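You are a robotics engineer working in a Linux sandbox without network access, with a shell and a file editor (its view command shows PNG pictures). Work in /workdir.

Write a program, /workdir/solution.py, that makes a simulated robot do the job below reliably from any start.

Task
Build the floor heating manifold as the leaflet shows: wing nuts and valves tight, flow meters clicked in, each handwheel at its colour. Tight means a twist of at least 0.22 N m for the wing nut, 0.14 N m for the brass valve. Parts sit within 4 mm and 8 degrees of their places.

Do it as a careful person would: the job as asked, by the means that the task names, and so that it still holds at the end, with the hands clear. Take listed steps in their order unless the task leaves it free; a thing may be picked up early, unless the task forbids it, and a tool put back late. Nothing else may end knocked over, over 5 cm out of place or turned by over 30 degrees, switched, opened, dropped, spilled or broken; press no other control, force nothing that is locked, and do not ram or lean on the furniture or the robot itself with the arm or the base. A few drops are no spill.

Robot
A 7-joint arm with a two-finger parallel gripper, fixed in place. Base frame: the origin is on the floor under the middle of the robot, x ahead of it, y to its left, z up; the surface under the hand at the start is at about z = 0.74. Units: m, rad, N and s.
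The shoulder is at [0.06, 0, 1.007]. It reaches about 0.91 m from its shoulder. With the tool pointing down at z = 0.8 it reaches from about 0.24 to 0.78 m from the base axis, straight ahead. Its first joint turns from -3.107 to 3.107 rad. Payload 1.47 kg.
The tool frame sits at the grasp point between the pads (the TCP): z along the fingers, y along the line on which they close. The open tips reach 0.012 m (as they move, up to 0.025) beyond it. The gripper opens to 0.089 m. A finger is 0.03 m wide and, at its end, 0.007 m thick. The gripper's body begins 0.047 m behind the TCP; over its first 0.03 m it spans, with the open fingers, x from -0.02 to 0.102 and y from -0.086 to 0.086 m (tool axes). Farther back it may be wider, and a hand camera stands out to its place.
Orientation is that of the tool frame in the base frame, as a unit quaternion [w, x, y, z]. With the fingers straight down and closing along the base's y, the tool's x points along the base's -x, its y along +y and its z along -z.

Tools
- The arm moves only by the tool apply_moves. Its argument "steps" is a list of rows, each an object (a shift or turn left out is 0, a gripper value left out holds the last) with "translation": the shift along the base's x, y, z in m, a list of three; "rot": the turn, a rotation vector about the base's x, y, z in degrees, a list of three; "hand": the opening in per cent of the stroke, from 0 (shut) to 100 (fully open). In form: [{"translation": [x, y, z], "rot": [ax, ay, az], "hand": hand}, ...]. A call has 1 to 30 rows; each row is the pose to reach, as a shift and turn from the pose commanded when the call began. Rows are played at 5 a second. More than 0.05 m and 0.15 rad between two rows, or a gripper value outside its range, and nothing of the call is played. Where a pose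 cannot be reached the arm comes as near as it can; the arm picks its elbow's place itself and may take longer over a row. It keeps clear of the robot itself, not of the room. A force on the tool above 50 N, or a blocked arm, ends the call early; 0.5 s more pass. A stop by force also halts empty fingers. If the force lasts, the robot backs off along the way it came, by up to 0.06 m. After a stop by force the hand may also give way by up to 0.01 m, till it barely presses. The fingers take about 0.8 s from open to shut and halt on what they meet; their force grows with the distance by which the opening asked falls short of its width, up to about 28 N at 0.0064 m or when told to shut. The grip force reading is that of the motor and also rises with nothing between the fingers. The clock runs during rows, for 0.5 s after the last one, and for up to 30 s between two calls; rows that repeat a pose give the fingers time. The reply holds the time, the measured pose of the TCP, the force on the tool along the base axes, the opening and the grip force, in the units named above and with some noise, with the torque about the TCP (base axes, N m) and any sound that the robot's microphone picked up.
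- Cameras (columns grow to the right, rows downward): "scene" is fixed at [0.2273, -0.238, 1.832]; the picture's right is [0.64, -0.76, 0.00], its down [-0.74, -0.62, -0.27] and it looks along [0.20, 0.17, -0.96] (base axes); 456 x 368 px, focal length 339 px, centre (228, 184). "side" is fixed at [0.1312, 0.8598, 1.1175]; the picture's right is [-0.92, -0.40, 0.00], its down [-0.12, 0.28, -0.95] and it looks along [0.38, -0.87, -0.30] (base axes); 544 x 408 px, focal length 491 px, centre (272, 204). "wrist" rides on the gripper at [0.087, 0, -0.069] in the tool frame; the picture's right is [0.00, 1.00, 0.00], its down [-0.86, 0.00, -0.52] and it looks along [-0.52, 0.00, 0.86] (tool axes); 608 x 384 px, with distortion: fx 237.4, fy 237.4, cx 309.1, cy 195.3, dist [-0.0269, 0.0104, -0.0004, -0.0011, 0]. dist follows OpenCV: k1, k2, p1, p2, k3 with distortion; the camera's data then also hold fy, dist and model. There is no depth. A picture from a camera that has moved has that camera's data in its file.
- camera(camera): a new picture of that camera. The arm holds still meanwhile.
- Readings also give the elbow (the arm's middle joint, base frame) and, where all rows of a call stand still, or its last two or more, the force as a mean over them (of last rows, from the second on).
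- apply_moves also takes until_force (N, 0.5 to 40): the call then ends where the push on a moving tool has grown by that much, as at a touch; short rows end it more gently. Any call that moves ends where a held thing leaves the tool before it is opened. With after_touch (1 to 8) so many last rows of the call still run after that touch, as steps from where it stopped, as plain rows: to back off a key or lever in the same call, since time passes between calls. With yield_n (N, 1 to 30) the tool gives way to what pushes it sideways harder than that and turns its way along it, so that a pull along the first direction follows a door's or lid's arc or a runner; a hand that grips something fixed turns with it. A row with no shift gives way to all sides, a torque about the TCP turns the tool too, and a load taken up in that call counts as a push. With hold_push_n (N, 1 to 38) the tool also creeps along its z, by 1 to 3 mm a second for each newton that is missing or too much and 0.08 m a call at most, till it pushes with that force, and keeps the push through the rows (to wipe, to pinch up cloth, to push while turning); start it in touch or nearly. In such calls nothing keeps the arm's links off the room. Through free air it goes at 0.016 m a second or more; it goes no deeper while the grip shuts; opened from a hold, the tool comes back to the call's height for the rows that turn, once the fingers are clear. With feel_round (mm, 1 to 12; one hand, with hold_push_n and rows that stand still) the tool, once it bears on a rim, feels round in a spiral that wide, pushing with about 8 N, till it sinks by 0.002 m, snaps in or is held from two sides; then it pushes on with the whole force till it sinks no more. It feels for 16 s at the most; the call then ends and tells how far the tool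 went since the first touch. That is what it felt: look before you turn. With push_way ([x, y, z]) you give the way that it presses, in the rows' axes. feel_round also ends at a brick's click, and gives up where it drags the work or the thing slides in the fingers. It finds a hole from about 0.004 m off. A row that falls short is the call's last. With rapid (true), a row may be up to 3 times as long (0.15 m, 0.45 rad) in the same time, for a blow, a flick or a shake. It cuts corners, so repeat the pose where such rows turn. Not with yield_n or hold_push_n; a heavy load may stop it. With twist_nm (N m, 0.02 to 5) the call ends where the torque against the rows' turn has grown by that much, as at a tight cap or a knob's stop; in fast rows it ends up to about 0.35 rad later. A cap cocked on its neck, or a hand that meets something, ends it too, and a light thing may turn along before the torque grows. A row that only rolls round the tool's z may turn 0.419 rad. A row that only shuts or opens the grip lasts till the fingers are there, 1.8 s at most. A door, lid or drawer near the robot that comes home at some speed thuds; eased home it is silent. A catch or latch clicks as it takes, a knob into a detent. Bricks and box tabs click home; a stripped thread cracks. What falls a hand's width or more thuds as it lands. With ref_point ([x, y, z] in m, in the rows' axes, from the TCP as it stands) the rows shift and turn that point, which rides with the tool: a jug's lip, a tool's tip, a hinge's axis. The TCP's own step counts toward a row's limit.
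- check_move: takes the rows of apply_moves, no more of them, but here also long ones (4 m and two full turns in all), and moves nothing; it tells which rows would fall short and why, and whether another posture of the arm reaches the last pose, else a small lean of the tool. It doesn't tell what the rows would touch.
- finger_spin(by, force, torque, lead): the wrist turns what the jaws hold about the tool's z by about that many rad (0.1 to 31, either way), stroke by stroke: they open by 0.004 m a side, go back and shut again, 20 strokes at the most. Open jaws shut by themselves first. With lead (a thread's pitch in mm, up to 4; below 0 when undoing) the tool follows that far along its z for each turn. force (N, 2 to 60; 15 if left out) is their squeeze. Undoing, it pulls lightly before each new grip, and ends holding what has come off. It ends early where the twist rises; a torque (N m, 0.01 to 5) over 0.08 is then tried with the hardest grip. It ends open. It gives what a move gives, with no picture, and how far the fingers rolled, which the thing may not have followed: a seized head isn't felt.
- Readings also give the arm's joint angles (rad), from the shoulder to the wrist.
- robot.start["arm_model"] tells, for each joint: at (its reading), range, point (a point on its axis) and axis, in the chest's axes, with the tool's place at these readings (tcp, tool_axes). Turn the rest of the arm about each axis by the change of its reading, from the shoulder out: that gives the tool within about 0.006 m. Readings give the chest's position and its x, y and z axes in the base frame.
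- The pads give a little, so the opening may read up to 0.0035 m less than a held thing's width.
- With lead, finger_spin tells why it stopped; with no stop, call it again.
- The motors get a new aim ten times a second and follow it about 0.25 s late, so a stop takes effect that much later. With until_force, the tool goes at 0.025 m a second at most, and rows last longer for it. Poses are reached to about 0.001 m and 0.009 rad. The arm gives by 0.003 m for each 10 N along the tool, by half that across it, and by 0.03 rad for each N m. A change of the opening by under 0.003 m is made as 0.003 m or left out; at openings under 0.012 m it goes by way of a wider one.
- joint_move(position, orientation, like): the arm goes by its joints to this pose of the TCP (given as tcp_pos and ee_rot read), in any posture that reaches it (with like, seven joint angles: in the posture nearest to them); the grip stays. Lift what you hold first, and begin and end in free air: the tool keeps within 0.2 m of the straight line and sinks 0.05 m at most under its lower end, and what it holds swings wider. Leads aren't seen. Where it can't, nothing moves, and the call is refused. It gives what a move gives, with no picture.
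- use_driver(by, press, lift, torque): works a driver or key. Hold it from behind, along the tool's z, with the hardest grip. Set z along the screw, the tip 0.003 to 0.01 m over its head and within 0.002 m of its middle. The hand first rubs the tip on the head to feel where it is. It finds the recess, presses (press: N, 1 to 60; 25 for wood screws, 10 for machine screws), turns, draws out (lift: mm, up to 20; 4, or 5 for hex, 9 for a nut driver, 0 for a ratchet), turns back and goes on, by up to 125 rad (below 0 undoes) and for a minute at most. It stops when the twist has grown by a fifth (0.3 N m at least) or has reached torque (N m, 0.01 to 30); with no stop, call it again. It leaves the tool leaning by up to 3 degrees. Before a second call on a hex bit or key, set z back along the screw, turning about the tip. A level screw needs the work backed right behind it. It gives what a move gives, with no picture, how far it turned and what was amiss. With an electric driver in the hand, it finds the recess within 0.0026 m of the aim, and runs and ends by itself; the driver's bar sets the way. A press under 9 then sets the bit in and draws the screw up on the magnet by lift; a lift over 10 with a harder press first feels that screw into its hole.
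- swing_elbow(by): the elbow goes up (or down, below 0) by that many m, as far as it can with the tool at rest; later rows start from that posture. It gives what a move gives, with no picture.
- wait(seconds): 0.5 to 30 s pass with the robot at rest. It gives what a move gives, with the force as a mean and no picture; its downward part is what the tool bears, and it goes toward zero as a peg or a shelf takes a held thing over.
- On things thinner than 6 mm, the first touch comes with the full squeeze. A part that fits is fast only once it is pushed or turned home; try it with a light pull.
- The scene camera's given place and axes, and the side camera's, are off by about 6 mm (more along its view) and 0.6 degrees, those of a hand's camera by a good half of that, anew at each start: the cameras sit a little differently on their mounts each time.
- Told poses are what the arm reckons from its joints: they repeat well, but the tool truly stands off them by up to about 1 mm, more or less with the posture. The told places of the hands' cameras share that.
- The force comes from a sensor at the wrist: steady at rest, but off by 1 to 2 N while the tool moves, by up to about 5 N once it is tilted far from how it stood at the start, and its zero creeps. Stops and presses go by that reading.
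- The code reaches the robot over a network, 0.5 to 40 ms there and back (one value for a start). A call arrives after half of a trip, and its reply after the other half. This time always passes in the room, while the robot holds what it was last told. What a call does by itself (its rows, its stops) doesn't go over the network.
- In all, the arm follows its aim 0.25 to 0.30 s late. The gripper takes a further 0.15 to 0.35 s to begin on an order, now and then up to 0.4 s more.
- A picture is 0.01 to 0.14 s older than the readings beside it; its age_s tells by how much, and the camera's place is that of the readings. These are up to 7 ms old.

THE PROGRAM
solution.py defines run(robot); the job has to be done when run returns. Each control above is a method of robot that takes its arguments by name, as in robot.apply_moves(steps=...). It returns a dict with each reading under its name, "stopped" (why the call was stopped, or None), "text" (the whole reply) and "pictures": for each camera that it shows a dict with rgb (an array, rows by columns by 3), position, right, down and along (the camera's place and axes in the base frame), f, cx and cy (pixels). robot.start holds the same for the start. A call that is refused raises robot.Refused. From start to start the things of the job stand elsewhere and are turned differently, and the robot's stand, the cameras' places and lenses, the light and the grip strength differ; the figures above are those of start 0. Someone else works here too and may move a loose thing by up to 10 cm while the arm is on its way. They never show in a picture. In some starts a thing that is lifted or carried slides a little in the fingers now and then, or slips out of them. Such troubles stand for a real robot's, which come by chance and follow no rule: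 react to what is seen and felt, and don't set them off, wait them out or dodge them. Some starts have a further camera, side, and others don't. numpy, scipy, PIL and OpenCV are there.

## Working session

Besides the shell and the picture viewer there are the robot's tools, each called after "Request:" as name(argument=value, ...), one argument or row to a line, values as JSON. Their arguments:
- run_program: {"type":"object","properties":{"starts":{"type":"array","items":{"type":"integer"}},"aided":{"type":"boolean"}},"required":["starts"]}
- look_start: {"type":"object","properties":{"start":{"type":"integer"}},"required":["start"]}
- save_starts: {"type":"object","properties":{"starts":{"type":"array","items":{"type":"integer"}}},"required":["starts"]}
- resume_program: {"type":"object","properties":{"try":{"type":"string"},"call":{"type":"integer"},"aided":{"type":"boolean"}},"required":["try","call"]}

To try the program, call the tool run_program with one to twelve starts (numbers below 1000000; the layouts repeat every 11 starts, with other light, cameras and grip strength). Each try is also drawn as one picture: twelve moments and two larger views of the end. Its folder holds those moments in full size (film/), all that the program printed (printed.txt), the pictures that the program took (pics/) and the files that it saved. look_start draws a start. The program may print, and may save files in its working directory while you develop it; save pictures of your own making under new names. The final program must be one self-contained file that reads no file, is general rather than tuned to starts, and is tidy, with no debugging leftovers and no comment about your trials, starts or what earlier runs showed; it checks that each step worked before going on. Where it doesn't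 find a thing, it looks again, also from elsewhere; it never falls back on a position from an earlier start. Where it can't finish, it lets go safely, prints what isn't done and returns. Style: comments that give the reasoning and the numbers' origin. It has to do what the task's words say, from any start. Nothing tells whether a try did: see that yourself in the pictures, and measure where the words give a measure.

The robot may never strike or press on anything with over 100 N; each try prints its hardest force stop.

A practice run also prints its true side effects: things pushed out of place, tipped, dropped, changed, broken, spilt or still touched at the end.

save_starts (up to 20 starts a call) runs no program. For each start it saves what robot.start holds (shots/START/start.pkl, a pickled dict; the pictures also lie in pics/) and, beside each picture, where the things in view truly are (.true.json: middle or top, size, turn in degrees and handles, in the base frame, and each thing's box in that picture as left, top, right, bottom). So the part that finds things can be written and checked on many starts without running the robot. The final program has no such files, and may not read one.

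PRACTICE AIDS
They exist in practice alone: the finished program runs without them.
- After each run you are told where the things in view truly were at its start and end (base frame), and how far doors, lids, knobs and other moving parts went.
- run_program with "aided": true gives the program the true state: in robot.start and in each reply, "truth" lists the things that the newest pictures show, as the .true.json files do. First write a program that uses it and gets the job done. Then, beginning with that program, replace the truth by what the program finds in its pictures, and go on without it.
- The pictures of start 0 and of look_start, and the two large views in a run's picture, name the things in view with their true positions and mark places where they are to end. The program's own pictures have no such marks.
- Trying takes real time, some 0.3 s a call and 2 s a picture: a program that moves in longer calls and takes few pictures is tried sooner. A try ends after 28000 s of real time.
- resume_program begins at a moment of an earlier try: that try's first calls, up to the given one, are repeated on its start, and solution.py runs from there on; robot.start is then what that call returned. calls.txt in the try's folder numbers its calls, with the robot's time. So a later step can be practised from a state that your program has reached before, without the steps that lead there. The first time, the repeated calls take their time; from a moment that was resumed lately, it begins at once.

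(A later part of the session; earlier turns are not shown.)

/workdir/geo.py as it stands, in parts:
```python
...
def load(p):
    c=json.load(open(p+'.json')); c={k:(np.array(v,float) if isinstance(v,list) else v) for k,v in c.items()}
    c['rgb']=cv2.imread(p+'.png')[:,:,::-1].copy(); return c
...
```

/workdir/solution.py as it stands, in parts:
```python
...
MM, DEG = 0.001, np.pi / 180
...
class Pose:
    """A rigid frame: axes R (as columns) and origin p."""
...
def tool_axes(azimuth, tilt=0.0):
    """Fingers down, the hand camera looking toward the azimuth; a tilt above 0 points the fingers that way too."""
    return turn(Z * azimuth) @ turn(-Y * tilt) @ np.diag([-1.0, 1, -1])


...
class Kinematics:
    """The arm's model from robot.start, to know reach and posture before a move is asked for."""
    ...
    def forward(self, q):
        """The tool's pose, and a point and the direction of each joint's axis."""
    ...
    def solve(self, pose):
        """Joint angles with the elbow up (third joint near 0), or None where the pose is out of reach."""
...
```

View /workdir/v/a.png

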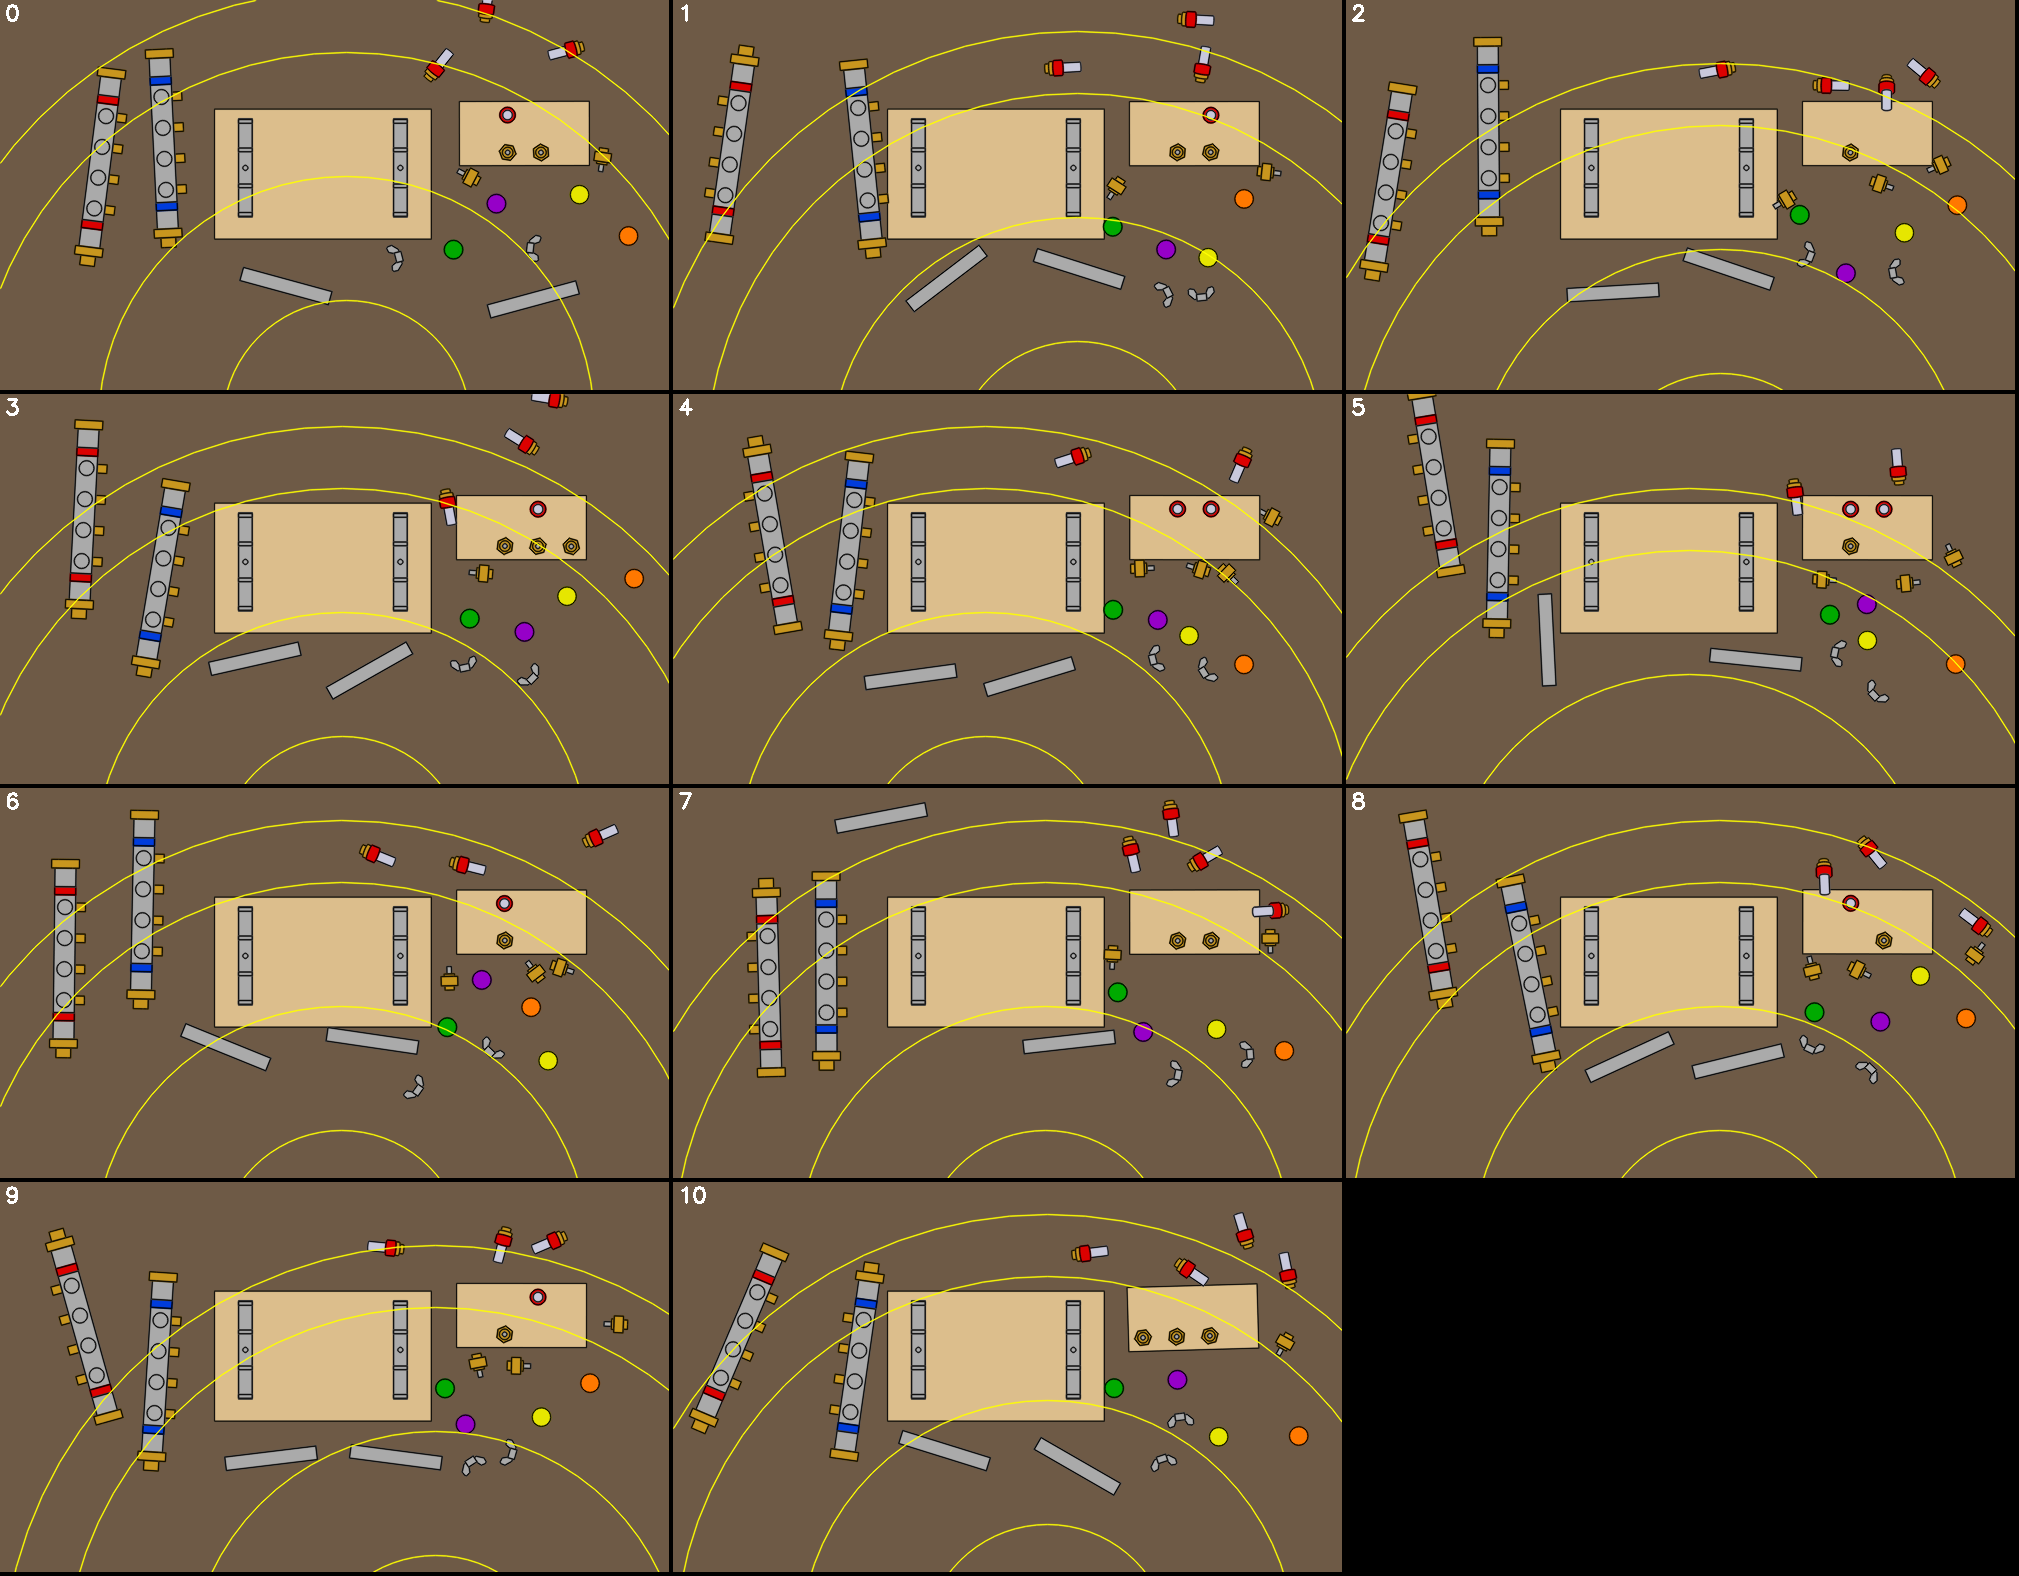

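```bash
cd /workdir && export OMP_NUM_THREADS=1 OPENBLAS_NUM_THREADS=1 && for r in 008 009 010; do echo == $r; cut -c1-230 runs/${r}_start0/printed.txt | tail -32; done; head -c 1200 runs/010_start0/calls.txt
```

```text
== 008
jm 5.7s [ 0.38 -0.04  0.    2.19  0.    0.98 -2.76] [ 0.35 -0.04  0.04  2.19 -0.    0.98 -2.76] [0.0001 0.0007 0.0001] None
over       t148 [0.4736, 0.1647, 0.8575] F [-0.4, 0.2, 0.1] T [-0.03, -0.06, 0.01] o 0.0417 27.4 | False | 
[0.34, 0.077, 0.037, 2.292, 0.002, 0.775, -2.765]
down5.0    t152 [0.4789, 0.1647, 0.8536] F [-0.3, 0.2, 0.8] T [-0.01, -0.04, 0.0] o 0.0417 27.7 | True | 
press      t153 [0.4791, 0.1647, 0.8536] F [-0.4, 0.0, 2.9] T [-0.01, 0.0, 0.01] o 0.0417 27.8 | False | mean force: [-0.59, -0.16, 2.84]
up         t154 [0.4792, 0.1653, 0.8593] F [-0.1, 0.2, 0.6] T [-0.02, -0.03, 0.0] o 0.0417 27.7 | False | 
down3.0    t158 [0.4778, 0.1647, 0.8538] F [-0.2, 0.1, 0.8] T [0.0, -0.03, 0.0] o 0.0417 27.8 | True | 
press      t160 [0.4779, 0.1647, 0.8538] F [-0.5, -0.1, 2.8] T [-0.02, 0.0, 0.0] o 0.0417 27.6 | False | mean force: [-0.58, -0.07, 2.74]
up         t161 [0.4778, 0.1647, 0.8597] F [-0.5, 0.0, -0.1] T [-0.01, -0.08, 0.0] o 0.0417 27.9 | False | 
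down2.2    t164 [0.4773, 0.1655, 0.8535] F [-0.3, 0.0, 0.7] T [0.01, -0.05, 0.02] o 0.0417 27.8 | True | 
press      t166 [0.4774, 0.1655, 0.8535] F [-0.5, -0.2, 2.8] T [0.01, -0.01, 0.01] o 0.0417 27.9 | False | mean force: [-0.7, -0.18, 2.76]
up         t167 [0.4771, 0.1652, 0.8594] F [-0.1, 0.1, 0.0] T [-0.01, -0.03, 0.0] o 0.0417 27.6 | False | 
down1.5    t170 [0.4761, 0.1645, 0.8538] F [-0.2, 0.1, 0.6] T [-0.02, -0.03, 0.01] o 0.0417 28.1 | True | 
press      t171 [0.4762, 0.1646, 0.8538] F [-0.5, -0.1, 2.5] T [0.0, -0.04, 0.01] o 0.0417 28.1 | False | mean force: [-0.6, -0.12, 2.5]
up         t173 [0.4761, 0.1647, 0.8594] F [-0.1, 0.2, -0.1] T [-0.02, -0.03, 0.0] o 0.0417 27.6 | False | 
down0.8    t176 [0.4756, 0.1653, 0.8536] F [-0.2, 0.2, 0.5] T [-0.02, -0.06, 0.0] o 0.0417 28.1 | True | 
press      t178 [0.4757, 0.1653, 0.8536] F [-0.8, -0.1, 2.8] T [-0.02, -0.05, 0.0] o 0.0417 28.1 | False | mean force: [-0.92, -0.05, 2.76]
up         t179 [0.4755, 0.1653, 0.8587] F [-0.3, 0.3, -0.1] T [-0.04, -0.05, 0.01] o 0.0417 28.0 | False | 
down0.0    t182 [0.475, 0.1649, 0.8535] F [-0.4, 0.0, 0.8] T [0.01, -0.04, 0.01] o 0.0417 28.3 | True | 
press      t184 [0.4752, 0.165, 0.8535] F [-0.3, -0.1, 2.9] T [0.02, -0.05, 0.01] o 0.0417 27.8 | False | mean force: [-0.39, 0.03, 2.79]
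relax      t185 [0.4752, 0.165, 0.8535] F [-0.2, 0.1, 2.9] T [-0.01, -0.04, 0.01] o 0.0417 28.3 | False | mean force: [-0.21, 0.07, 2.9]
turn       t188 [0.4748, 0.1654, 0.8526] F [-0.5, 0.2, 0.3] T [-0.01, -0.05, 0.02] o 0.0411 25.5 | False | 
[0.45, 0.087, -0.07, 2.297, 0.005, 0.756, 0.38]
pull       t189 [0.4748, 0.1654, 0.8526] F [-0.5, 0.0, 0.0] T [-0.03, -0.03, -0.02] o 0.0411 26.1 | True | 
[0.449, 0.087, -0.068, 2.297, 0.005, 0.756, 0.379]
regrip     t193 [0.4747, 0.1653, 0.8514] F [-0.2, 0.1, 0.3] T [-0.03, -0.04, 0.01] o 0.0411 27.8 | False | mean force: [-0.31, 0.22, 0.26]
spin       t260 [0.4738, 0.1652, 0.8486] F [-0.3, -0.3, 0.0] T [0.06, -0.04, 0.0] o 0.0609 0.0 | False | mean force: [-0.38, -0.15, 0.04] / fingers rolled: 17.977 / strokes: 7
[0.375, 0.093, 0.005, 2.302, -0.003, 0.744, 2.653] [{'name': 'wing nut', 'centre': [0.475, 0.165, 0.828], 'size': [0.042, 0.016, 0.021], 'yaw': 155.0, 'tilt': 0, 'foot_top_z': [0.818, 0.839]}]
spin       t325 [0.4737, 0.1641, 0.8458] F [-0.6, -0.2, -0.1] T [0.03, -0.09, 0.01] o 0.0609 0.1 | False | mean force: [-0.61, -0.04, -0.1] / fingers rolled: 15.708 / strokes: 6
[0.346, 0.099, 0.038, 2.302, -0.03, 0.742, 2.679] [{'name': 'wing nut', 'centre': [0.475, 0.165, 0.825], 'size': [0.042, 0.016, 0.021], 'yaw': -21.0, 'tilt': 0, 'foot_top_z': [0.814, 0.836]}]
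spin       t370 [0.4739, 0.1653, 0.8417] F [-0.6, -0.6, -0.1] T [0.03, -0.09, 0.02] o 0.0147 27.7 | True | mean force: [-0.42, -0.45, -0.05] / fingers rolled: 3.578 / strokes: 4 / stopped: the grip shut on nothing
[0.347, 0.108, 0.037, 2.304, -0.023, 0.731, 2.702] [{'name': 'wing nut', 'centre': [0.475, 0.165, 0.825], 'size': [0.042, 0.016, 0.021], 'yaw': -151.0, 'tilt': 0, 'foot_top_z': [0.814, 0.835]}]
== 009
tip t257.9 [0.4738, 0.1649, 0.8469] yaw-121.7 F [-0.4, -0.2, 0.1] Tz 0.01 0.0411 28.3 False [(0.827, 161.0)] []
tip t259.1 [0.4738, 0.1649, 0.8469] yaw-125.7 F [-0.2, -0.4, -0.2] Tz 0.02 0.0411 27.5 False [(0.827, 157.0)] []
tip t260.3 [0.4738, 0.165, 0.8469] yaw-129.8 F [-0.3, -0.4, 0.2] Tz 0.03 0.0411 27.1 False [(0.827, 153.0)] []
tip t261.5 [0.4737, 0.165, 0.8469] yaw-133.8 F [-0.4, -0.2, 0.0] Tz -0.03 0.0411 27.3 False [(0.827, 149.0)] []
tip t262.7 [0.4737, 0.165, 0.8469] yaw-137.8 F [-0.6, 0.0, 0.1] Tz 0.01 0.0411 27.6 False [(0.827, 145.0)] []
tip t263.9 [0.4737, 0.165, 0.8468] yaw-141.5 F [-0.6, 0.3, 0.1] Tz 0.02 0.0411 27.4 False [(0.827, 141.0)] []
tip t265.1 [0.4737, 0.1651, 0.8468] yaw-145.4 F [-0.6, 0.1, 0.0] Tz 0.02 0.0411 27.6 False [(0.827, 137.0)] []
pic t265.1 [0.4737, 0.1651, 0.8468] yaw-145.4 F [-0.6, 0.1, 0.0] Tz 0.02 0.0411 27.6 False [(0.827, 137.0)] []
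hub t269.3 [0.474, 0.165, 0.8471] yaw-55.5 F [-0.2, 0.0, 0.1] Tz 0.01 0.0153 28.2 False [(0.827, 137.0)] []
hub t270.6 [0.4739, 0.165, 0.8471] yaw-60.7 F [-0.2, -0.4, -0.1] Tz 0.01 0.0153 28.2 False [(0.827, 132.0)] []
hub t271.8 [0.4739, 0.165, 0.8471] yaw-65.7 F [-0.6, -0.4, -0.1] Tz 0.01 0.0153 28.0 False [(0.827, 127.0)] []
hub t272.9 [0.4739, 0.165, 0.8471] yaw-70.8 F [-0.4, -0.1, -0.1] Tz 0.0 0.0153 28.1 False [(0.827, 122.0)] []
hub t274.1 [0.4739, 0.165, 0.8471] yaw-75.5 F [-0.4, 0.0, 0.2] Tz 0.03 0.0153 28.1 False [(0.827, 118.0)] []
hub t275.3 [0.4739, 0.1649, 0.847] yaw-80.5 F [-0.4, -0.3, 0.1] Tz 0.01 0.0153 27.6 False [(0.827, 114.0)] []
hub t276.5 [0.4739, 0.1648, 0.847] yaw-85.8 F [-0.2, -0.3, -0.1] Tz 0.0 0.0147 27.5 False [(0.827, 112.0)] []
hub t277.7 [0.4738, 0.1648, 0.847] yaw-90.5 F [-0.6, -0.2, 0.2] Tz 0.02 0.0147 27.9 False [(0.827, 108.0)] []
hub t278.9 [0.4738, 0.1648, 0.847] yaw-95.7 F [-0.7, -0.4, 0.1] Tz 0.02 0.0147 27.4 False [(0.827, 102.0)] []
hub t280.1 [0.4738, 0.1648, 0.847] yaw-100.6 F [-0.5, -0.3, 0.1] Tz 0.02 0.0147 28.1 False [(0.827, 98.0)] []
hub t281.3 [0.4739, 0.1651, 0.8466] yaw-105.7 F [-0.6, -0.1, 0.1] Tz 0.03 0.0147 27.8 False [(0.827, 93.0)] []
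hub t282.5 [0.4739, 0.1651, 0.8465] yaw-110.6 F [-0.2, 0.3, -0.1] Tz -0.01 0.0147 27.8 False [(0.827, 88.0)] []
hub t283.7 [0.4739, 0.1651, 0.8465] yaw-115.4 F [-0.8, 0.3, 0.0] Tz 0.01 0.0147 27.9 False [(0.827, 83.0)] []
hub t284.9 [0.4738, 0.1651, 0.8465] yaw-120.5 F [-0.6, 0.3, 0.1] Tz 0.03 0.0147 27.7 False [(0.827, 78.0)] []
hub t286.1 [0.4738, 0.1651, 0.8465] yaw-125.6 F [-0.3, -0.2, -0.1] Tz 0.02 0.0147 28.1 False [(0.827, 73.0)] []
hub t287.3 [0.4738, 0.1652, 0.8465] yaw-130.7 F [-0.5, -0.2, -0.1] Tz 0.02 0.0147 28.1 False [(0.827, 68.0)] []
hub t288.5 [0.4737, 0.1652, 0.8465] yaw-135.7 F [-0.9, 0.1, 0.0] Tz 0.01 0.0147 28.0 False [(0.827, 63.0)] []
hub t289.6 [0.4737, 0.1652, 0.8464] yaw-140.7 F [-0.7, -0.2, -0.1] Tz 0.01 0.0147 27.8 False [(0.827, 58.0)] []
hub t290.8 [0.4738, 0.1652, 0.8465] yaw-145.4 F [-0.4, -0.1, -0.1] Tz 0.02 0.0147 27.2 False [(0.827, 53.0)] []
hub t292.0 [0.4738, 0.1652, 0.8464] yaw-150.7 F [-0.4, 0.2, -0.1] Tz 0.01 0.0147 27.7 False [(0.827, 48.0)] []
hub t293.2 [0.4737, 0.1652, 0.8464] yaw-155.6 F [-0.2, 0.1, 0.3] Tz 0.0 0.0147 28.3 False [(0.827, 43.0)] []
hub t294.4 [0.4737, 0.1652, 0.8464] yaw-160.7 F [-0.5, 0.1, -0.1] Tz 0.01 0.0147 27.8 False [(0.827, 38.0)] []
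hub t295.6 [0.4737, 0.1653, 0.8464] yaw-165.5 F [-0.5, -0.2, 0.2] Tz 0.02 0.0147 27.9 False [(0.827, 33.0)] []
pic t295.6 [0.4737, 0.1653, 0.8464] yaw-165.5 F [-0.5, -0.2, 0.2] Tz 0.02 0.0147 27.9 False [(0.827, 33.0)] []
== 010
hub t353.4 [0.4738, 0.1652, 0.844] yaw-45.0 F [-0.9, 0.5, 0.3] Tz 0.41 0.0153 27.4 False [(0.825, 155.0)] []
hub t354.6 [0.4738, 0.1652, 0.8439] yaw-48.7 F [-2.9, 0.9, 0.9] Tz 0.57 0.0153 27.8 False [(0.825, 152.0)] []
hub t355.8 [0.4738, 0.1652, 0.8439] yaw-52.6 F [-1.3, -0.3, 0.7] Tz 0.66 0.0153 27.8 False [(0.825, 148.0)] []
hub t357.0 [0.4738, 0.1652, 0.8439] yaw-56.5 F [-2.1, 0.8, 0.5] Tz 0.6 0.0156 27.9 False [(0.825, 144.0)] []
hub t358.1 [0.4738, 0.1652, 0.8439] yaw-60.7 F [-0.8, -0.7, 0.0] Tz 0.67 0.0156 28.2 False [(0.825, 140.0)] []
hub t359.3 [0.4739, 0.1653, 0.8439] yaw-64.2 F [-2.2, 1.2, 0.2] Tz 0.62 0.0156 28.1 False [(0.825, 137.0)] []
hub t360.5 [0.4739, 0.1653, 0.8438] yaw-68.5 F [-2.3, 1.0, 0.0] Tz 0.89 0.0156 28.1 False [(0.825, 133.0)] []
hub t361.7 [0.4739, 0.1653, 0.8438] yaw-72.0 F [-2.4, 1.3, 0.0] Tz 0.87 0.0159 28.0 False [(0.825, 129.0)] []
hub t362.9 [0.4739, 0.1653, 0.8438] yaw-76.2 F [-2.7, 1.7, 0.2] Tz 0.89 0.0159 27.8 False [(0.825, 125.0)] []
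hub t364.1 [0.474, 0.1653, 0.8437] yaw-80.0 F [-3.6, 2.4, 0.1] Tz 1.0 0.0168 27.2 False [(0.824, 123.0)] []
hub t365.3 [0.474, 0.1651, 0.8437] yaw-83.8 F [-1.4, -0.4, 0.3] Tz 1.03 0.018 27.8 False [(0.824, 121.0)] []
hub t366.5 [0.474, 0.1652, 0.8436] yaw-87.9 F [-1.3, -0.1, 0.3] Tz 1.06 0.0189 28.1 False [(0.824, 118.0)] []
hub t367.7 [0.474, 0.1653, 0.8436] yaw-91.9 F [-0.3, -1.5, 0.1] Tz 1.06 0.0195 28.3 False [(0.824, 115.0)] []
hub t368.9 [0.4741, 0.1655, 0.8436] yaw-95.8 F [-1.0, -0.4, 0.3] Tz 1.15 0.0204 27.7 False [(0.824, 112.0)] []
hub t370.2 [0.4742, 0.1653, 0.8436] yaw-99.9 F [-2.5, 0.5, 0.4] Tz 1.14 0.0213 28.2 False [(0.824, 110.0)] []
hub t371.4 [0.4742, 0.1652, 0.8436] yaw-103.6 F [-0.5, -1.5, 0.0] Tz 1.16 0.0216 27.5 False [(0.824, 107.0)] []
hub t372.6 [0.4741, 0.1654, 0.8435] yaw-107.4 F [-1.2, 0.5, 0.2] Tz 1.29 0.0228 28.1 False [(0.824, 104.0)] []
hub t373.8 [0.4741, 0.1656, 0.8435] yaw-111.3 F [-2.6, 1.5, 0.7] Tz 1.33 0.0237 28.2 False [(0.824, 102.0)] []
hub t375.0 [0.4741, 0.1654, 0.8435] yaw-115.4 F [0.4, 1.9, 0.0] Tz 1.26 0.0243 27.5 False [(0.824, 99.0)] []
hub t376.2 [0.4742, 0.1655, 0.8434] yaw-119.2 F [-0.1, -0.9, 0.1] Tz 1.29 0.0255 27.6 False [(0.824, 96.0)] []
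hub t377.4 [0.4742, 0.1654, 0.8435] yaw-123.3 F [1.3, 2.4, -0.1] Tz 1.49 0.0261 28.2 False [(0.824, 93.0)] []
hub t378.6 [0.4742, 0.1657, 0.8435] yaw-127.2 F [-0.5, -0.1, 0.0] Tz 1.53 0.0267 27.7 False [(0.824, 90.0)] []
hub t379.8 [0.4742, 0.1654, 0.8435] yaw-131.0 F [0.9, 1.4, -0.1] Tz 1.42 0.0276 27.7 False [(0.824, 87.0)] []
hub t381.0 [0.4742, 0.1654, 0.8435] yaw-135.0 F [-0.5, -1.6, 0.5] Tz 1.42 0.0285 27.9 False [(0.824, 84.0)] []
hub t382.4 [0.4742, 0.1653, 0.8435] yaw-139.1 F [-1.3, -3.6, 0.4] Tz 1.48 0.0288 27.9 False [(0.824, 80.0)] []
hub t383.5 [0.4754, 0.1667, 0.8435] yaw-144.0 F [3.2, 1.3, 0.1] Tz 1.08 0.0303 28.1 False [(0.824, 79.0)] []
hub t384.7 [0.4765, 0.1674, 0.8438] yaw-148.0 F [4.6, 2.3, 0.1] Tz 1.04 0.0312 27.7 False [(0.824, 78.0)] []
hub t385.9 [0.477, 0.1679, 0.8438] yaw-152.1 F [8.4, 3.9, 0.0] Tz 1.01 0.0321 27.3 False [(0.824, 78.0)] []
hub t387.1 [0.4784, 0.1681, 0.844] yaw-156.1 F [8.3, 4.7, -0.2] Tz 0.96 0.0327 28.1 False [(0.824, 77.0)] []
hub t388.3 [0.4793, 0.1684, 0.8439] yaw-160.3 F [12.1, 6.5, -1.0] Tz 0.87 0.0339 27.5 False [(0.824, 76.0)] []
hub t389.5 [0.4806, 0.1681, 0.8443] yaw-163.9 F [14.7, 6.3, -2.5] Tz 0.83 0.0345 28.5 False [(0.824, 75.0)] []
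pic t389.5 [0.4806, 0.1681, 0.8443] yaw-163.9 F [14.7, 6.3, -2.5] Tz 0.83 0.0345 28.5 False [(0.824, 75.0)] []
1 1.4 s apply_moves
2 2.8 s joint_move
3 4.5 s apply_moves
4 5.5 s apply_moves
5 7.1 s apply_moves
6 8.1 s apply_moves
7 9.9 s apply_moves
8 11.7 s apply_moves
9 11.7 s camera
10 13.1 s apply_moves
11 15.1 s joint_move
12 16.8 s apply_moves
13 17.8 s apply_moves
14 17.8 s camera
15 20.3 s apply_moves
16 21.9 s apply_moves
17 23.0 s apply_moves
18 23.1 s camera
19 24.1 s apply_moves
20 25.8 s joint_move
21 27.4 s apply_moves
22 28.4 s apply_moves
23 30.2 s apply_moves
24 32.5 s apply_moves
25 34.3 s apply_moves
26 34.4 s camera
27 35.6 s apply_moves
28 38.0 s joint_move
29 40.4 s apply_moves
30 41.4 s apply_moves
31 41.5 s camera
32 43.9 s apply_moves
33 45.2 s apply_moves
34 46.4 s apply_moves
35 46.5 s camera
36 47.5 s apply_moves
37 52.4 s joint_move
38 54.0 s apply_moves
39 55.0 s apply_moves
40 56.6 s apply_moves
41 57.6 s apply_moves
42 59.2 s apply_moves
43 61.0 s apply_moves
44 61.0 s camera
45 62.4 s apply_moves
46 65.3 s joint_move
47 66.7 s apply_moves
48 67.7 s apply_moves
49 67.7 s camera
50 69.3 s apply_moves
51 70.7 s apply_moves
52 71.9 s apply_moves
53 71.9 s camera
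54 72.9 s apply_moves
55 75.2 s joint_move
56 76.8 s apply_moves
57 77.8 s apply_moves
58 79.6 s appl
```

```bash
cd /workdir && export OMP_NUM_THREADS=1 OPENBLAS_NUM_THREADS=1 && cat > t11.py <<'E'
from solution import *
import pickle,time
st=pickle.load(open('shots/0/start.pkl','rb')); k=Kinematics(st)
print(k.low,k.high); print(k.points.round(3)); print(k.axes.round(2)); print(st['text'][:900])
t=time.time();n=0
for tilt in 0,10,20,30,40,50:
  row=[]
  for z in 0.77,0.8,0.85,0.9,1.0:
    best=0;b2=0
    for r in np.arange(0.6,0.95,0.01):
        q=k.solve(Pose(tool_axes(np.pi,-tilt*DEG),[0.06+r,0,z]));n+=1
        if q is not None:
            best=r
            if q[3]>0.5: b2=r
    row.append('%.2f/%.2f'%(best,b2))
  print(tilt,row)
print((time.time()-t)/n)
for r in 0.2,0.25,0.3,0.5,0.7: print(r,np.round(k.solve(Pose(tool_axes(np.pi,0),[0.06+r,0,0.77])),2))
for r in 0.4,0.5,0.6:
  for az in 180,135,90,60:
    q=k.solve(Pose(tool_axes(az*DEG,-70*DEG),[0.06+r,0,0.765])); print(r,az,None if q is None else (q.round(2),k.forward(q)[1][3:,:].round(2).tolist()))
E
python3 t11.py
```

```text
[-3.05433 -2.02458 -3.05433 -0.05236 -3.05433 -1.65806 -3.05433] [3.05433 2.05949 3.05433 3.15905 3.05433 3.10669 3.05433]
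[[ 0.06  -0.     1.007]
 [ 0.06  -0.     1.007]
 [ 0.043 -0.009  1.3  ]
 [ 0.089  0.016  1.303]
 [ 0.395  0.186  1.335]
 [ 0.395  0.186  1.335]
 [ 0.461  0.223  1.238]]
[[ 0.    0.    1.  ]
 [-0.48  0.88  0.  ]
 [-0.06 -0.03  1.  ]
 [-0.49  0.87 -0.  ]
 [ 0.87  0.48 -0.13]
 [-0.49  0.87 -0.  ]
 [-0.   -0.   -1.  ]]
t: 0.0
tcp_pos: [0.4607, 0.223, 1.0876]
ee_rot: [0.0, -0.001, 1.0, -0.001]
contact_force: [0.0, 0.0, 0.0]
wrist_torque: [0.0, 0.0, 0.0]
opening: 0.0888
grasp_force: 0.0
joint angles: [0.499, -0.065, 0.009, 1.768, -0.002, 1.44, -2.635]
elbow: [0.0889, 0.016, 1.3028]
chest position: [0.0001, -0.0001, 1.0071]
chest axes: [[1.0, 0.0004, 0.0], [-0.0004, 1.0, 0.0], [0.0, 0.0, 1.0]]
0 ['0.72/0.72', '0.72/0.72', '0.72/0.71', '0.71/0.70', '0.68/0.67']
10 ['0.76/0.76', '0.76/0.76', '0.76/0.76', '0.75/0.75', '0.72/0.72']
20 ['0.80/0.80', '0.80/0.80', '0.80/0.80', '0.79/0.79', '0.77/0.77']
30 ['0.83/0.83', '0.83/0.83', '0.83/0.83', '0.83/0.83', '0.81/0.81']
40 ['0.86/0.85', '0.86/0.86', '0.86/0.86', '0.86/0.86', '0.85/0.85']
50 ['0.87/0.87', '0.87/0.87', '0.88/0.88', '0.88/0.88', '0.88/0.87']
0.0028188044684273857Traceback (most recent call last):
  File "/workdir/t11.py", line 18, in <module>
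    for r in 0.2,0.25,0.3,0.5,0.7: print(r,np.round(k.solve(Pose(tool_axes(np.pi,0),[0.06+r,0,0.77])),2))
                                           ~~~~~~~~^^^^^^^^^^^^^^^^^^^^^^^^^^^^^^^^^^^^^^^^^^^^^^^^^^^^^
    return _wrapfunc(a, 'round', decimals=decimals, out=out)
    return _wrapit(obj, method, *args, **kwds)
    result = getattr(arr, method)(*args, **kwds)
TypeError: unsupported operand type(s) for *: 'NoneType' and 'float'
```

```bash
cd /workdir && export OMP_NUM_THREADS=1 OPENBLAS_NUM_THREADS=1 && cat > t11.py <<'E'
from solution import *
import pickle,time
st=pickle.load(open('shots/0/start.pkl','rb')); k=Kinematics(st)
R=lambda q: None if q is None else q.round(2)
for z in 0.765,0.85,0.95:
 for r in 0.16,0.18,0.2,0.22,0.25,0.3,0.5,0.7: print(z,r,R(k.solve(Pose(tool_axes(np.pi,0),[0.06+r,0,z]))),R(k.solve(Pose(tool_axes(np.pi,20*DEG),[0.06+r,0,z]))))
for r in 0.4,0.5,0.6:
  for az in 180,150,120,90,60:
    q=k.solve(Pose(tool_axes(az*DEG,-70*DEG),[0.06+r,0,0.765])); print(r,az,None if q is None else (q.round(2),k.forward(q)[1][[3,5,6],:].round(2).tolist()))
E
python3 t11.py; grep -h -A3 "hover" runs/00[4-7]_start0/printed.txt | cut -c1-200 | head -20
```

```text
0.765 0.16 None [ 0.   -0.31 -0.    3.02  0.    0.78  0.  ]
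0.765 0.18 None [ 0.   -0.24 -0.    2.96  0.    0.77  0.  ]
0.765 0.2 None [ 0.   -0.17 -0.    2.89  0.    0.77  0.  ]
0.765 0.22 None [ 0.   -0.1  -0.    2.82  0.    0.77  0.  ]
0.765 0.25 [ 0.   -0.25 -0.    3.02 -0.    0.37  0.  ] [ 0.   -0.01 -0.    2.72  0.    0.78  0.  ]
0.765 0.3 [ 0.   -0.08 -0.    2.86  0.    0.37  0.  ] [-0.    0.12 -0.    2.55  0.    0.83  0.  ]
0.765 0.5 [-0.    0.42 -0.    2.13  0.    0.59  0.  ] [-0.    0.64 -0.    1.72  0.    1.13  0.  ]
0.765 0.7 [-0.    1.08  0.    0.96  0.    1.1   0.  ] None
0.85 0.16 None [ 0.   -0.66 -0.    2.94  0.    1.22  0.  ]
0.85 0.18 None [ 0.   -0.56 -0.    2.88  0.    1.18  0.  ]
0.85 0.2 [ 0.   -0.93 -0.    3.09  0.    0.98  0.  ] [ 0.   -0.47 -0.    2.82  0.    1.15  0.  ]
0.85 0.22 [ 0.   -0.79 -0.    3.04  0.    0.9   0.  ] [ 0.   -0.39 -0.    2.75  0.    1.12  0.  ]
0.85 0.25 [ 0.   -0.62 -0.    2.95  0.    0.81  0.  ] [ 0.   -0.27 -0.    2.66  0.    1.11  0.  ]
0.85 0.3 [ 0.   -0.39 -0.    2.8   0.    0.74  0.  ] [-0.   -0.1  -0.    2.49  0.    1.11  0.  ]
0.85 0.5 [-0.    0.25 -0.    2.09  0.    0.81  0.  ] [-0.    0.5  -0.    1.67  0.    1.32  0.  ]
0.85 0.7 [-0.    0.99  0.    0.88  0.    1.27  0.  ] None
0.95 0.16 [ 0.   -1.26 -0.    2.91  0.    1.49  0.  ] [ 0.   -0.81 -0.    2.72  0.    1.59  0.  ]
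0.95 0.18 [ 0.   -1.15 -0.    2.88  0.    1.41  0.  ] [ 0.   -0.72 -0.    2.67  0.    1.54  0.  ]
0.95 0.2 [ 0.   -1.05 -0.    2.85  0.    1.34  0.  ] [ 0.   -0.64 -0.    2.62  0.    1.51  0.  ]
0.95 0.22 [ 0.   -0.94 -0.    2.81  0.    1.28  0.  ] [ 0.   -0.56 -0.    2.57  0.    1.48  0.  ]
0.95 0.25 [ 0.   -0.8  -0.    2.74  0.    1.2   0.  ] [ 0.   -0.44 -0.    2.48  0.    1.45  0.  ]
0.95 0.3 [ 0.   -0.58 -0.    2.62  0.    1.11  0.  ] [-0.   -0.26 -0.    2.33  0.    1.42  0.  ]
0.95 0.5 [-0.    0.12 -0.    1.95  0.    1.07  0.  ] [-0.    0.41 -0.    1.52  0.    1.56  0.  ]
0.95 0.7 None None
0.4 180 None
0.4 150 None
0.4 120 (array([ 0.54,  0.5 ,  0.  ,  2.44, -1.48,  1.23,  2.93]), [[0.22, 0.1, 1.24], [0.34, 0.17, 0.92], [0.39, 0.12, 0.82]])
0.4 90 (array([ 0.5 ,  0.68,  0.  ,  2.07, -0.98,  1.43,  2.8 ]), [[0.26, 0.11, 1.2], [0.43, 0.21, 0.92], [0.46, 0.14, 0.82]])
0.4 60 (array([ 0.38,  0.88, -0.  ,  1.66, -0.62,  1.71,  2.78]), [[0.3, 0.1, 1.15], [0.54, 0.19, 0.92], [0.53, 0.12, 0.82]])
0.5 180 (array([-0.  ,  0.98,  0.  ,  2.47,  0.  , -1.53, -0.  ]), [[0.33, -0.0, 1.13], [0.3, 0.0, 0.78], [0.42, 0.0, 0.82]])
0.5 150 (array([ 0.28,  0.49,  0.  ,  2.45, -2.27,  1.09,  2.98]), [[0.24, 0.05, 1.24], [0.38, 0.09, 0.92], [0.44, 0.07, 0.82]])
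0.5 120 (array([ 0.42,  0.64,  0.  ,  2.15, -1.54,  1.21,  2.77]), [[0.26, 0.09, 1.21], [0.43, 0.17, 0.92], [0.49, 0.12, 0.82]])
0.5 90 (array([ 0.43,  0.86, -0.  ,  1.71, -1.03,  1.49,  2.62]), [[0.29, 0.11, 1.16], [0.52, 0.21, 0.91], [0.56, 0.14, 0.82]])
0.5 60 (array([ 0.34,  1.19, -0.  ,  1.08, -0.7 ,  1.91,  2.58]), [[0.33, 0.1, 1.07], [0.63, 0.2, 0.91], [0.63, 0.12, 0.82]])
0.6 180 (array([ 0.  ,  0.99, -0.  ,  2.18,  0.  , -1.25,  0.  ]), [[0.33, 0.0, 1.12], [0.4, -0.0, 0.78], [0.52, 0.0, 0.82]])
0.6 150 (array([ 0.2 ,  0.65, -0.  ,  2.11, -2.27,  0.96,  2.84]), [[0.28, 0.04, 1.21], [0.47, 0.08, 0.92], [0.54, 0.07, 0.82]])
0.6 120 (array([ 0.34,  0.82, -0.  ,  1.8 , -1.55,  1.18,  2.58]), [[0.3, 0.08, 1.17], [0.52, 0.16, 0.91], [0.59, 0.12, 0.82]])
0.6 90 (array([ 0.37,  1.13, -0.  ,  1.2 , -1.07,  1.58,  2.4 ]), [[0.33, 0.1, 1.08], [0.61, 0.21, 0.9], [0.66, 0.14, 0.82]])
0.6 60 None
hover      t118 [0.4908, 0.3723, 0.7714] F [2.2, -1.3, 7.6] T [0.5, 0.44, 0.01] o 0.0417 27.6 | None | 
[0.186, 0.256, 1.0919] [1.115, 1.103, -0.003, 1.292, -1.07, 1.649, 2.471]
down       t119 [0.4898, 0.3721, 0.7712] F [0.7, -0.5, 2.6] T [0.21, 0.13, 0.01] o 0.0417 27.3 | stopped in row 3: the force on the tool changed by as much as was asked; the commanded pose now lies on
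[0.48979029 0.37260795 0.76346   ]
--
hover      t146 [0.4367, 0.4341, 0.7713] F [2.5, 0.3, 7.2] T [0.45, 0.5, -0.09] o 0.0249 27.7 | None | 
[0.1491, 0.2717, 1.0879] [1.255, 1.119, -0.005, 1.26, -1.07, 1.653, 2.463]
down       t147 [0.4364, 0.4337, 0.7713] F [0.6, 0.4, 2.4] T [0.19, 0.15, -0.03] o 0.0249 28.3 | stopped in row 2: the force on the tool changed by as much as was asked; the commanded pose now lies on
[0.43560044 0.43342781 0.76370508]
--
hover      t115 [0.4911, 0.3702, 0.7757] F [-0.2, -0.4, 0.0] T [0.08, -0.02, 0.07] o 0.0417 27.7 | False | 
[0.185, 0.249, 1.1111] [1.108, 1.038, -0.014, 1.356, -1.037, 1.585, 2.464]
down       t117 [0.4911, 0.3705, 0.7705] F [-0.3, 0.0, 0.5] T [0.04, -0.03, 0.06] o 0.0417 27.7 | True | 
[0.49112132 0.37096426 0.76952133]
```

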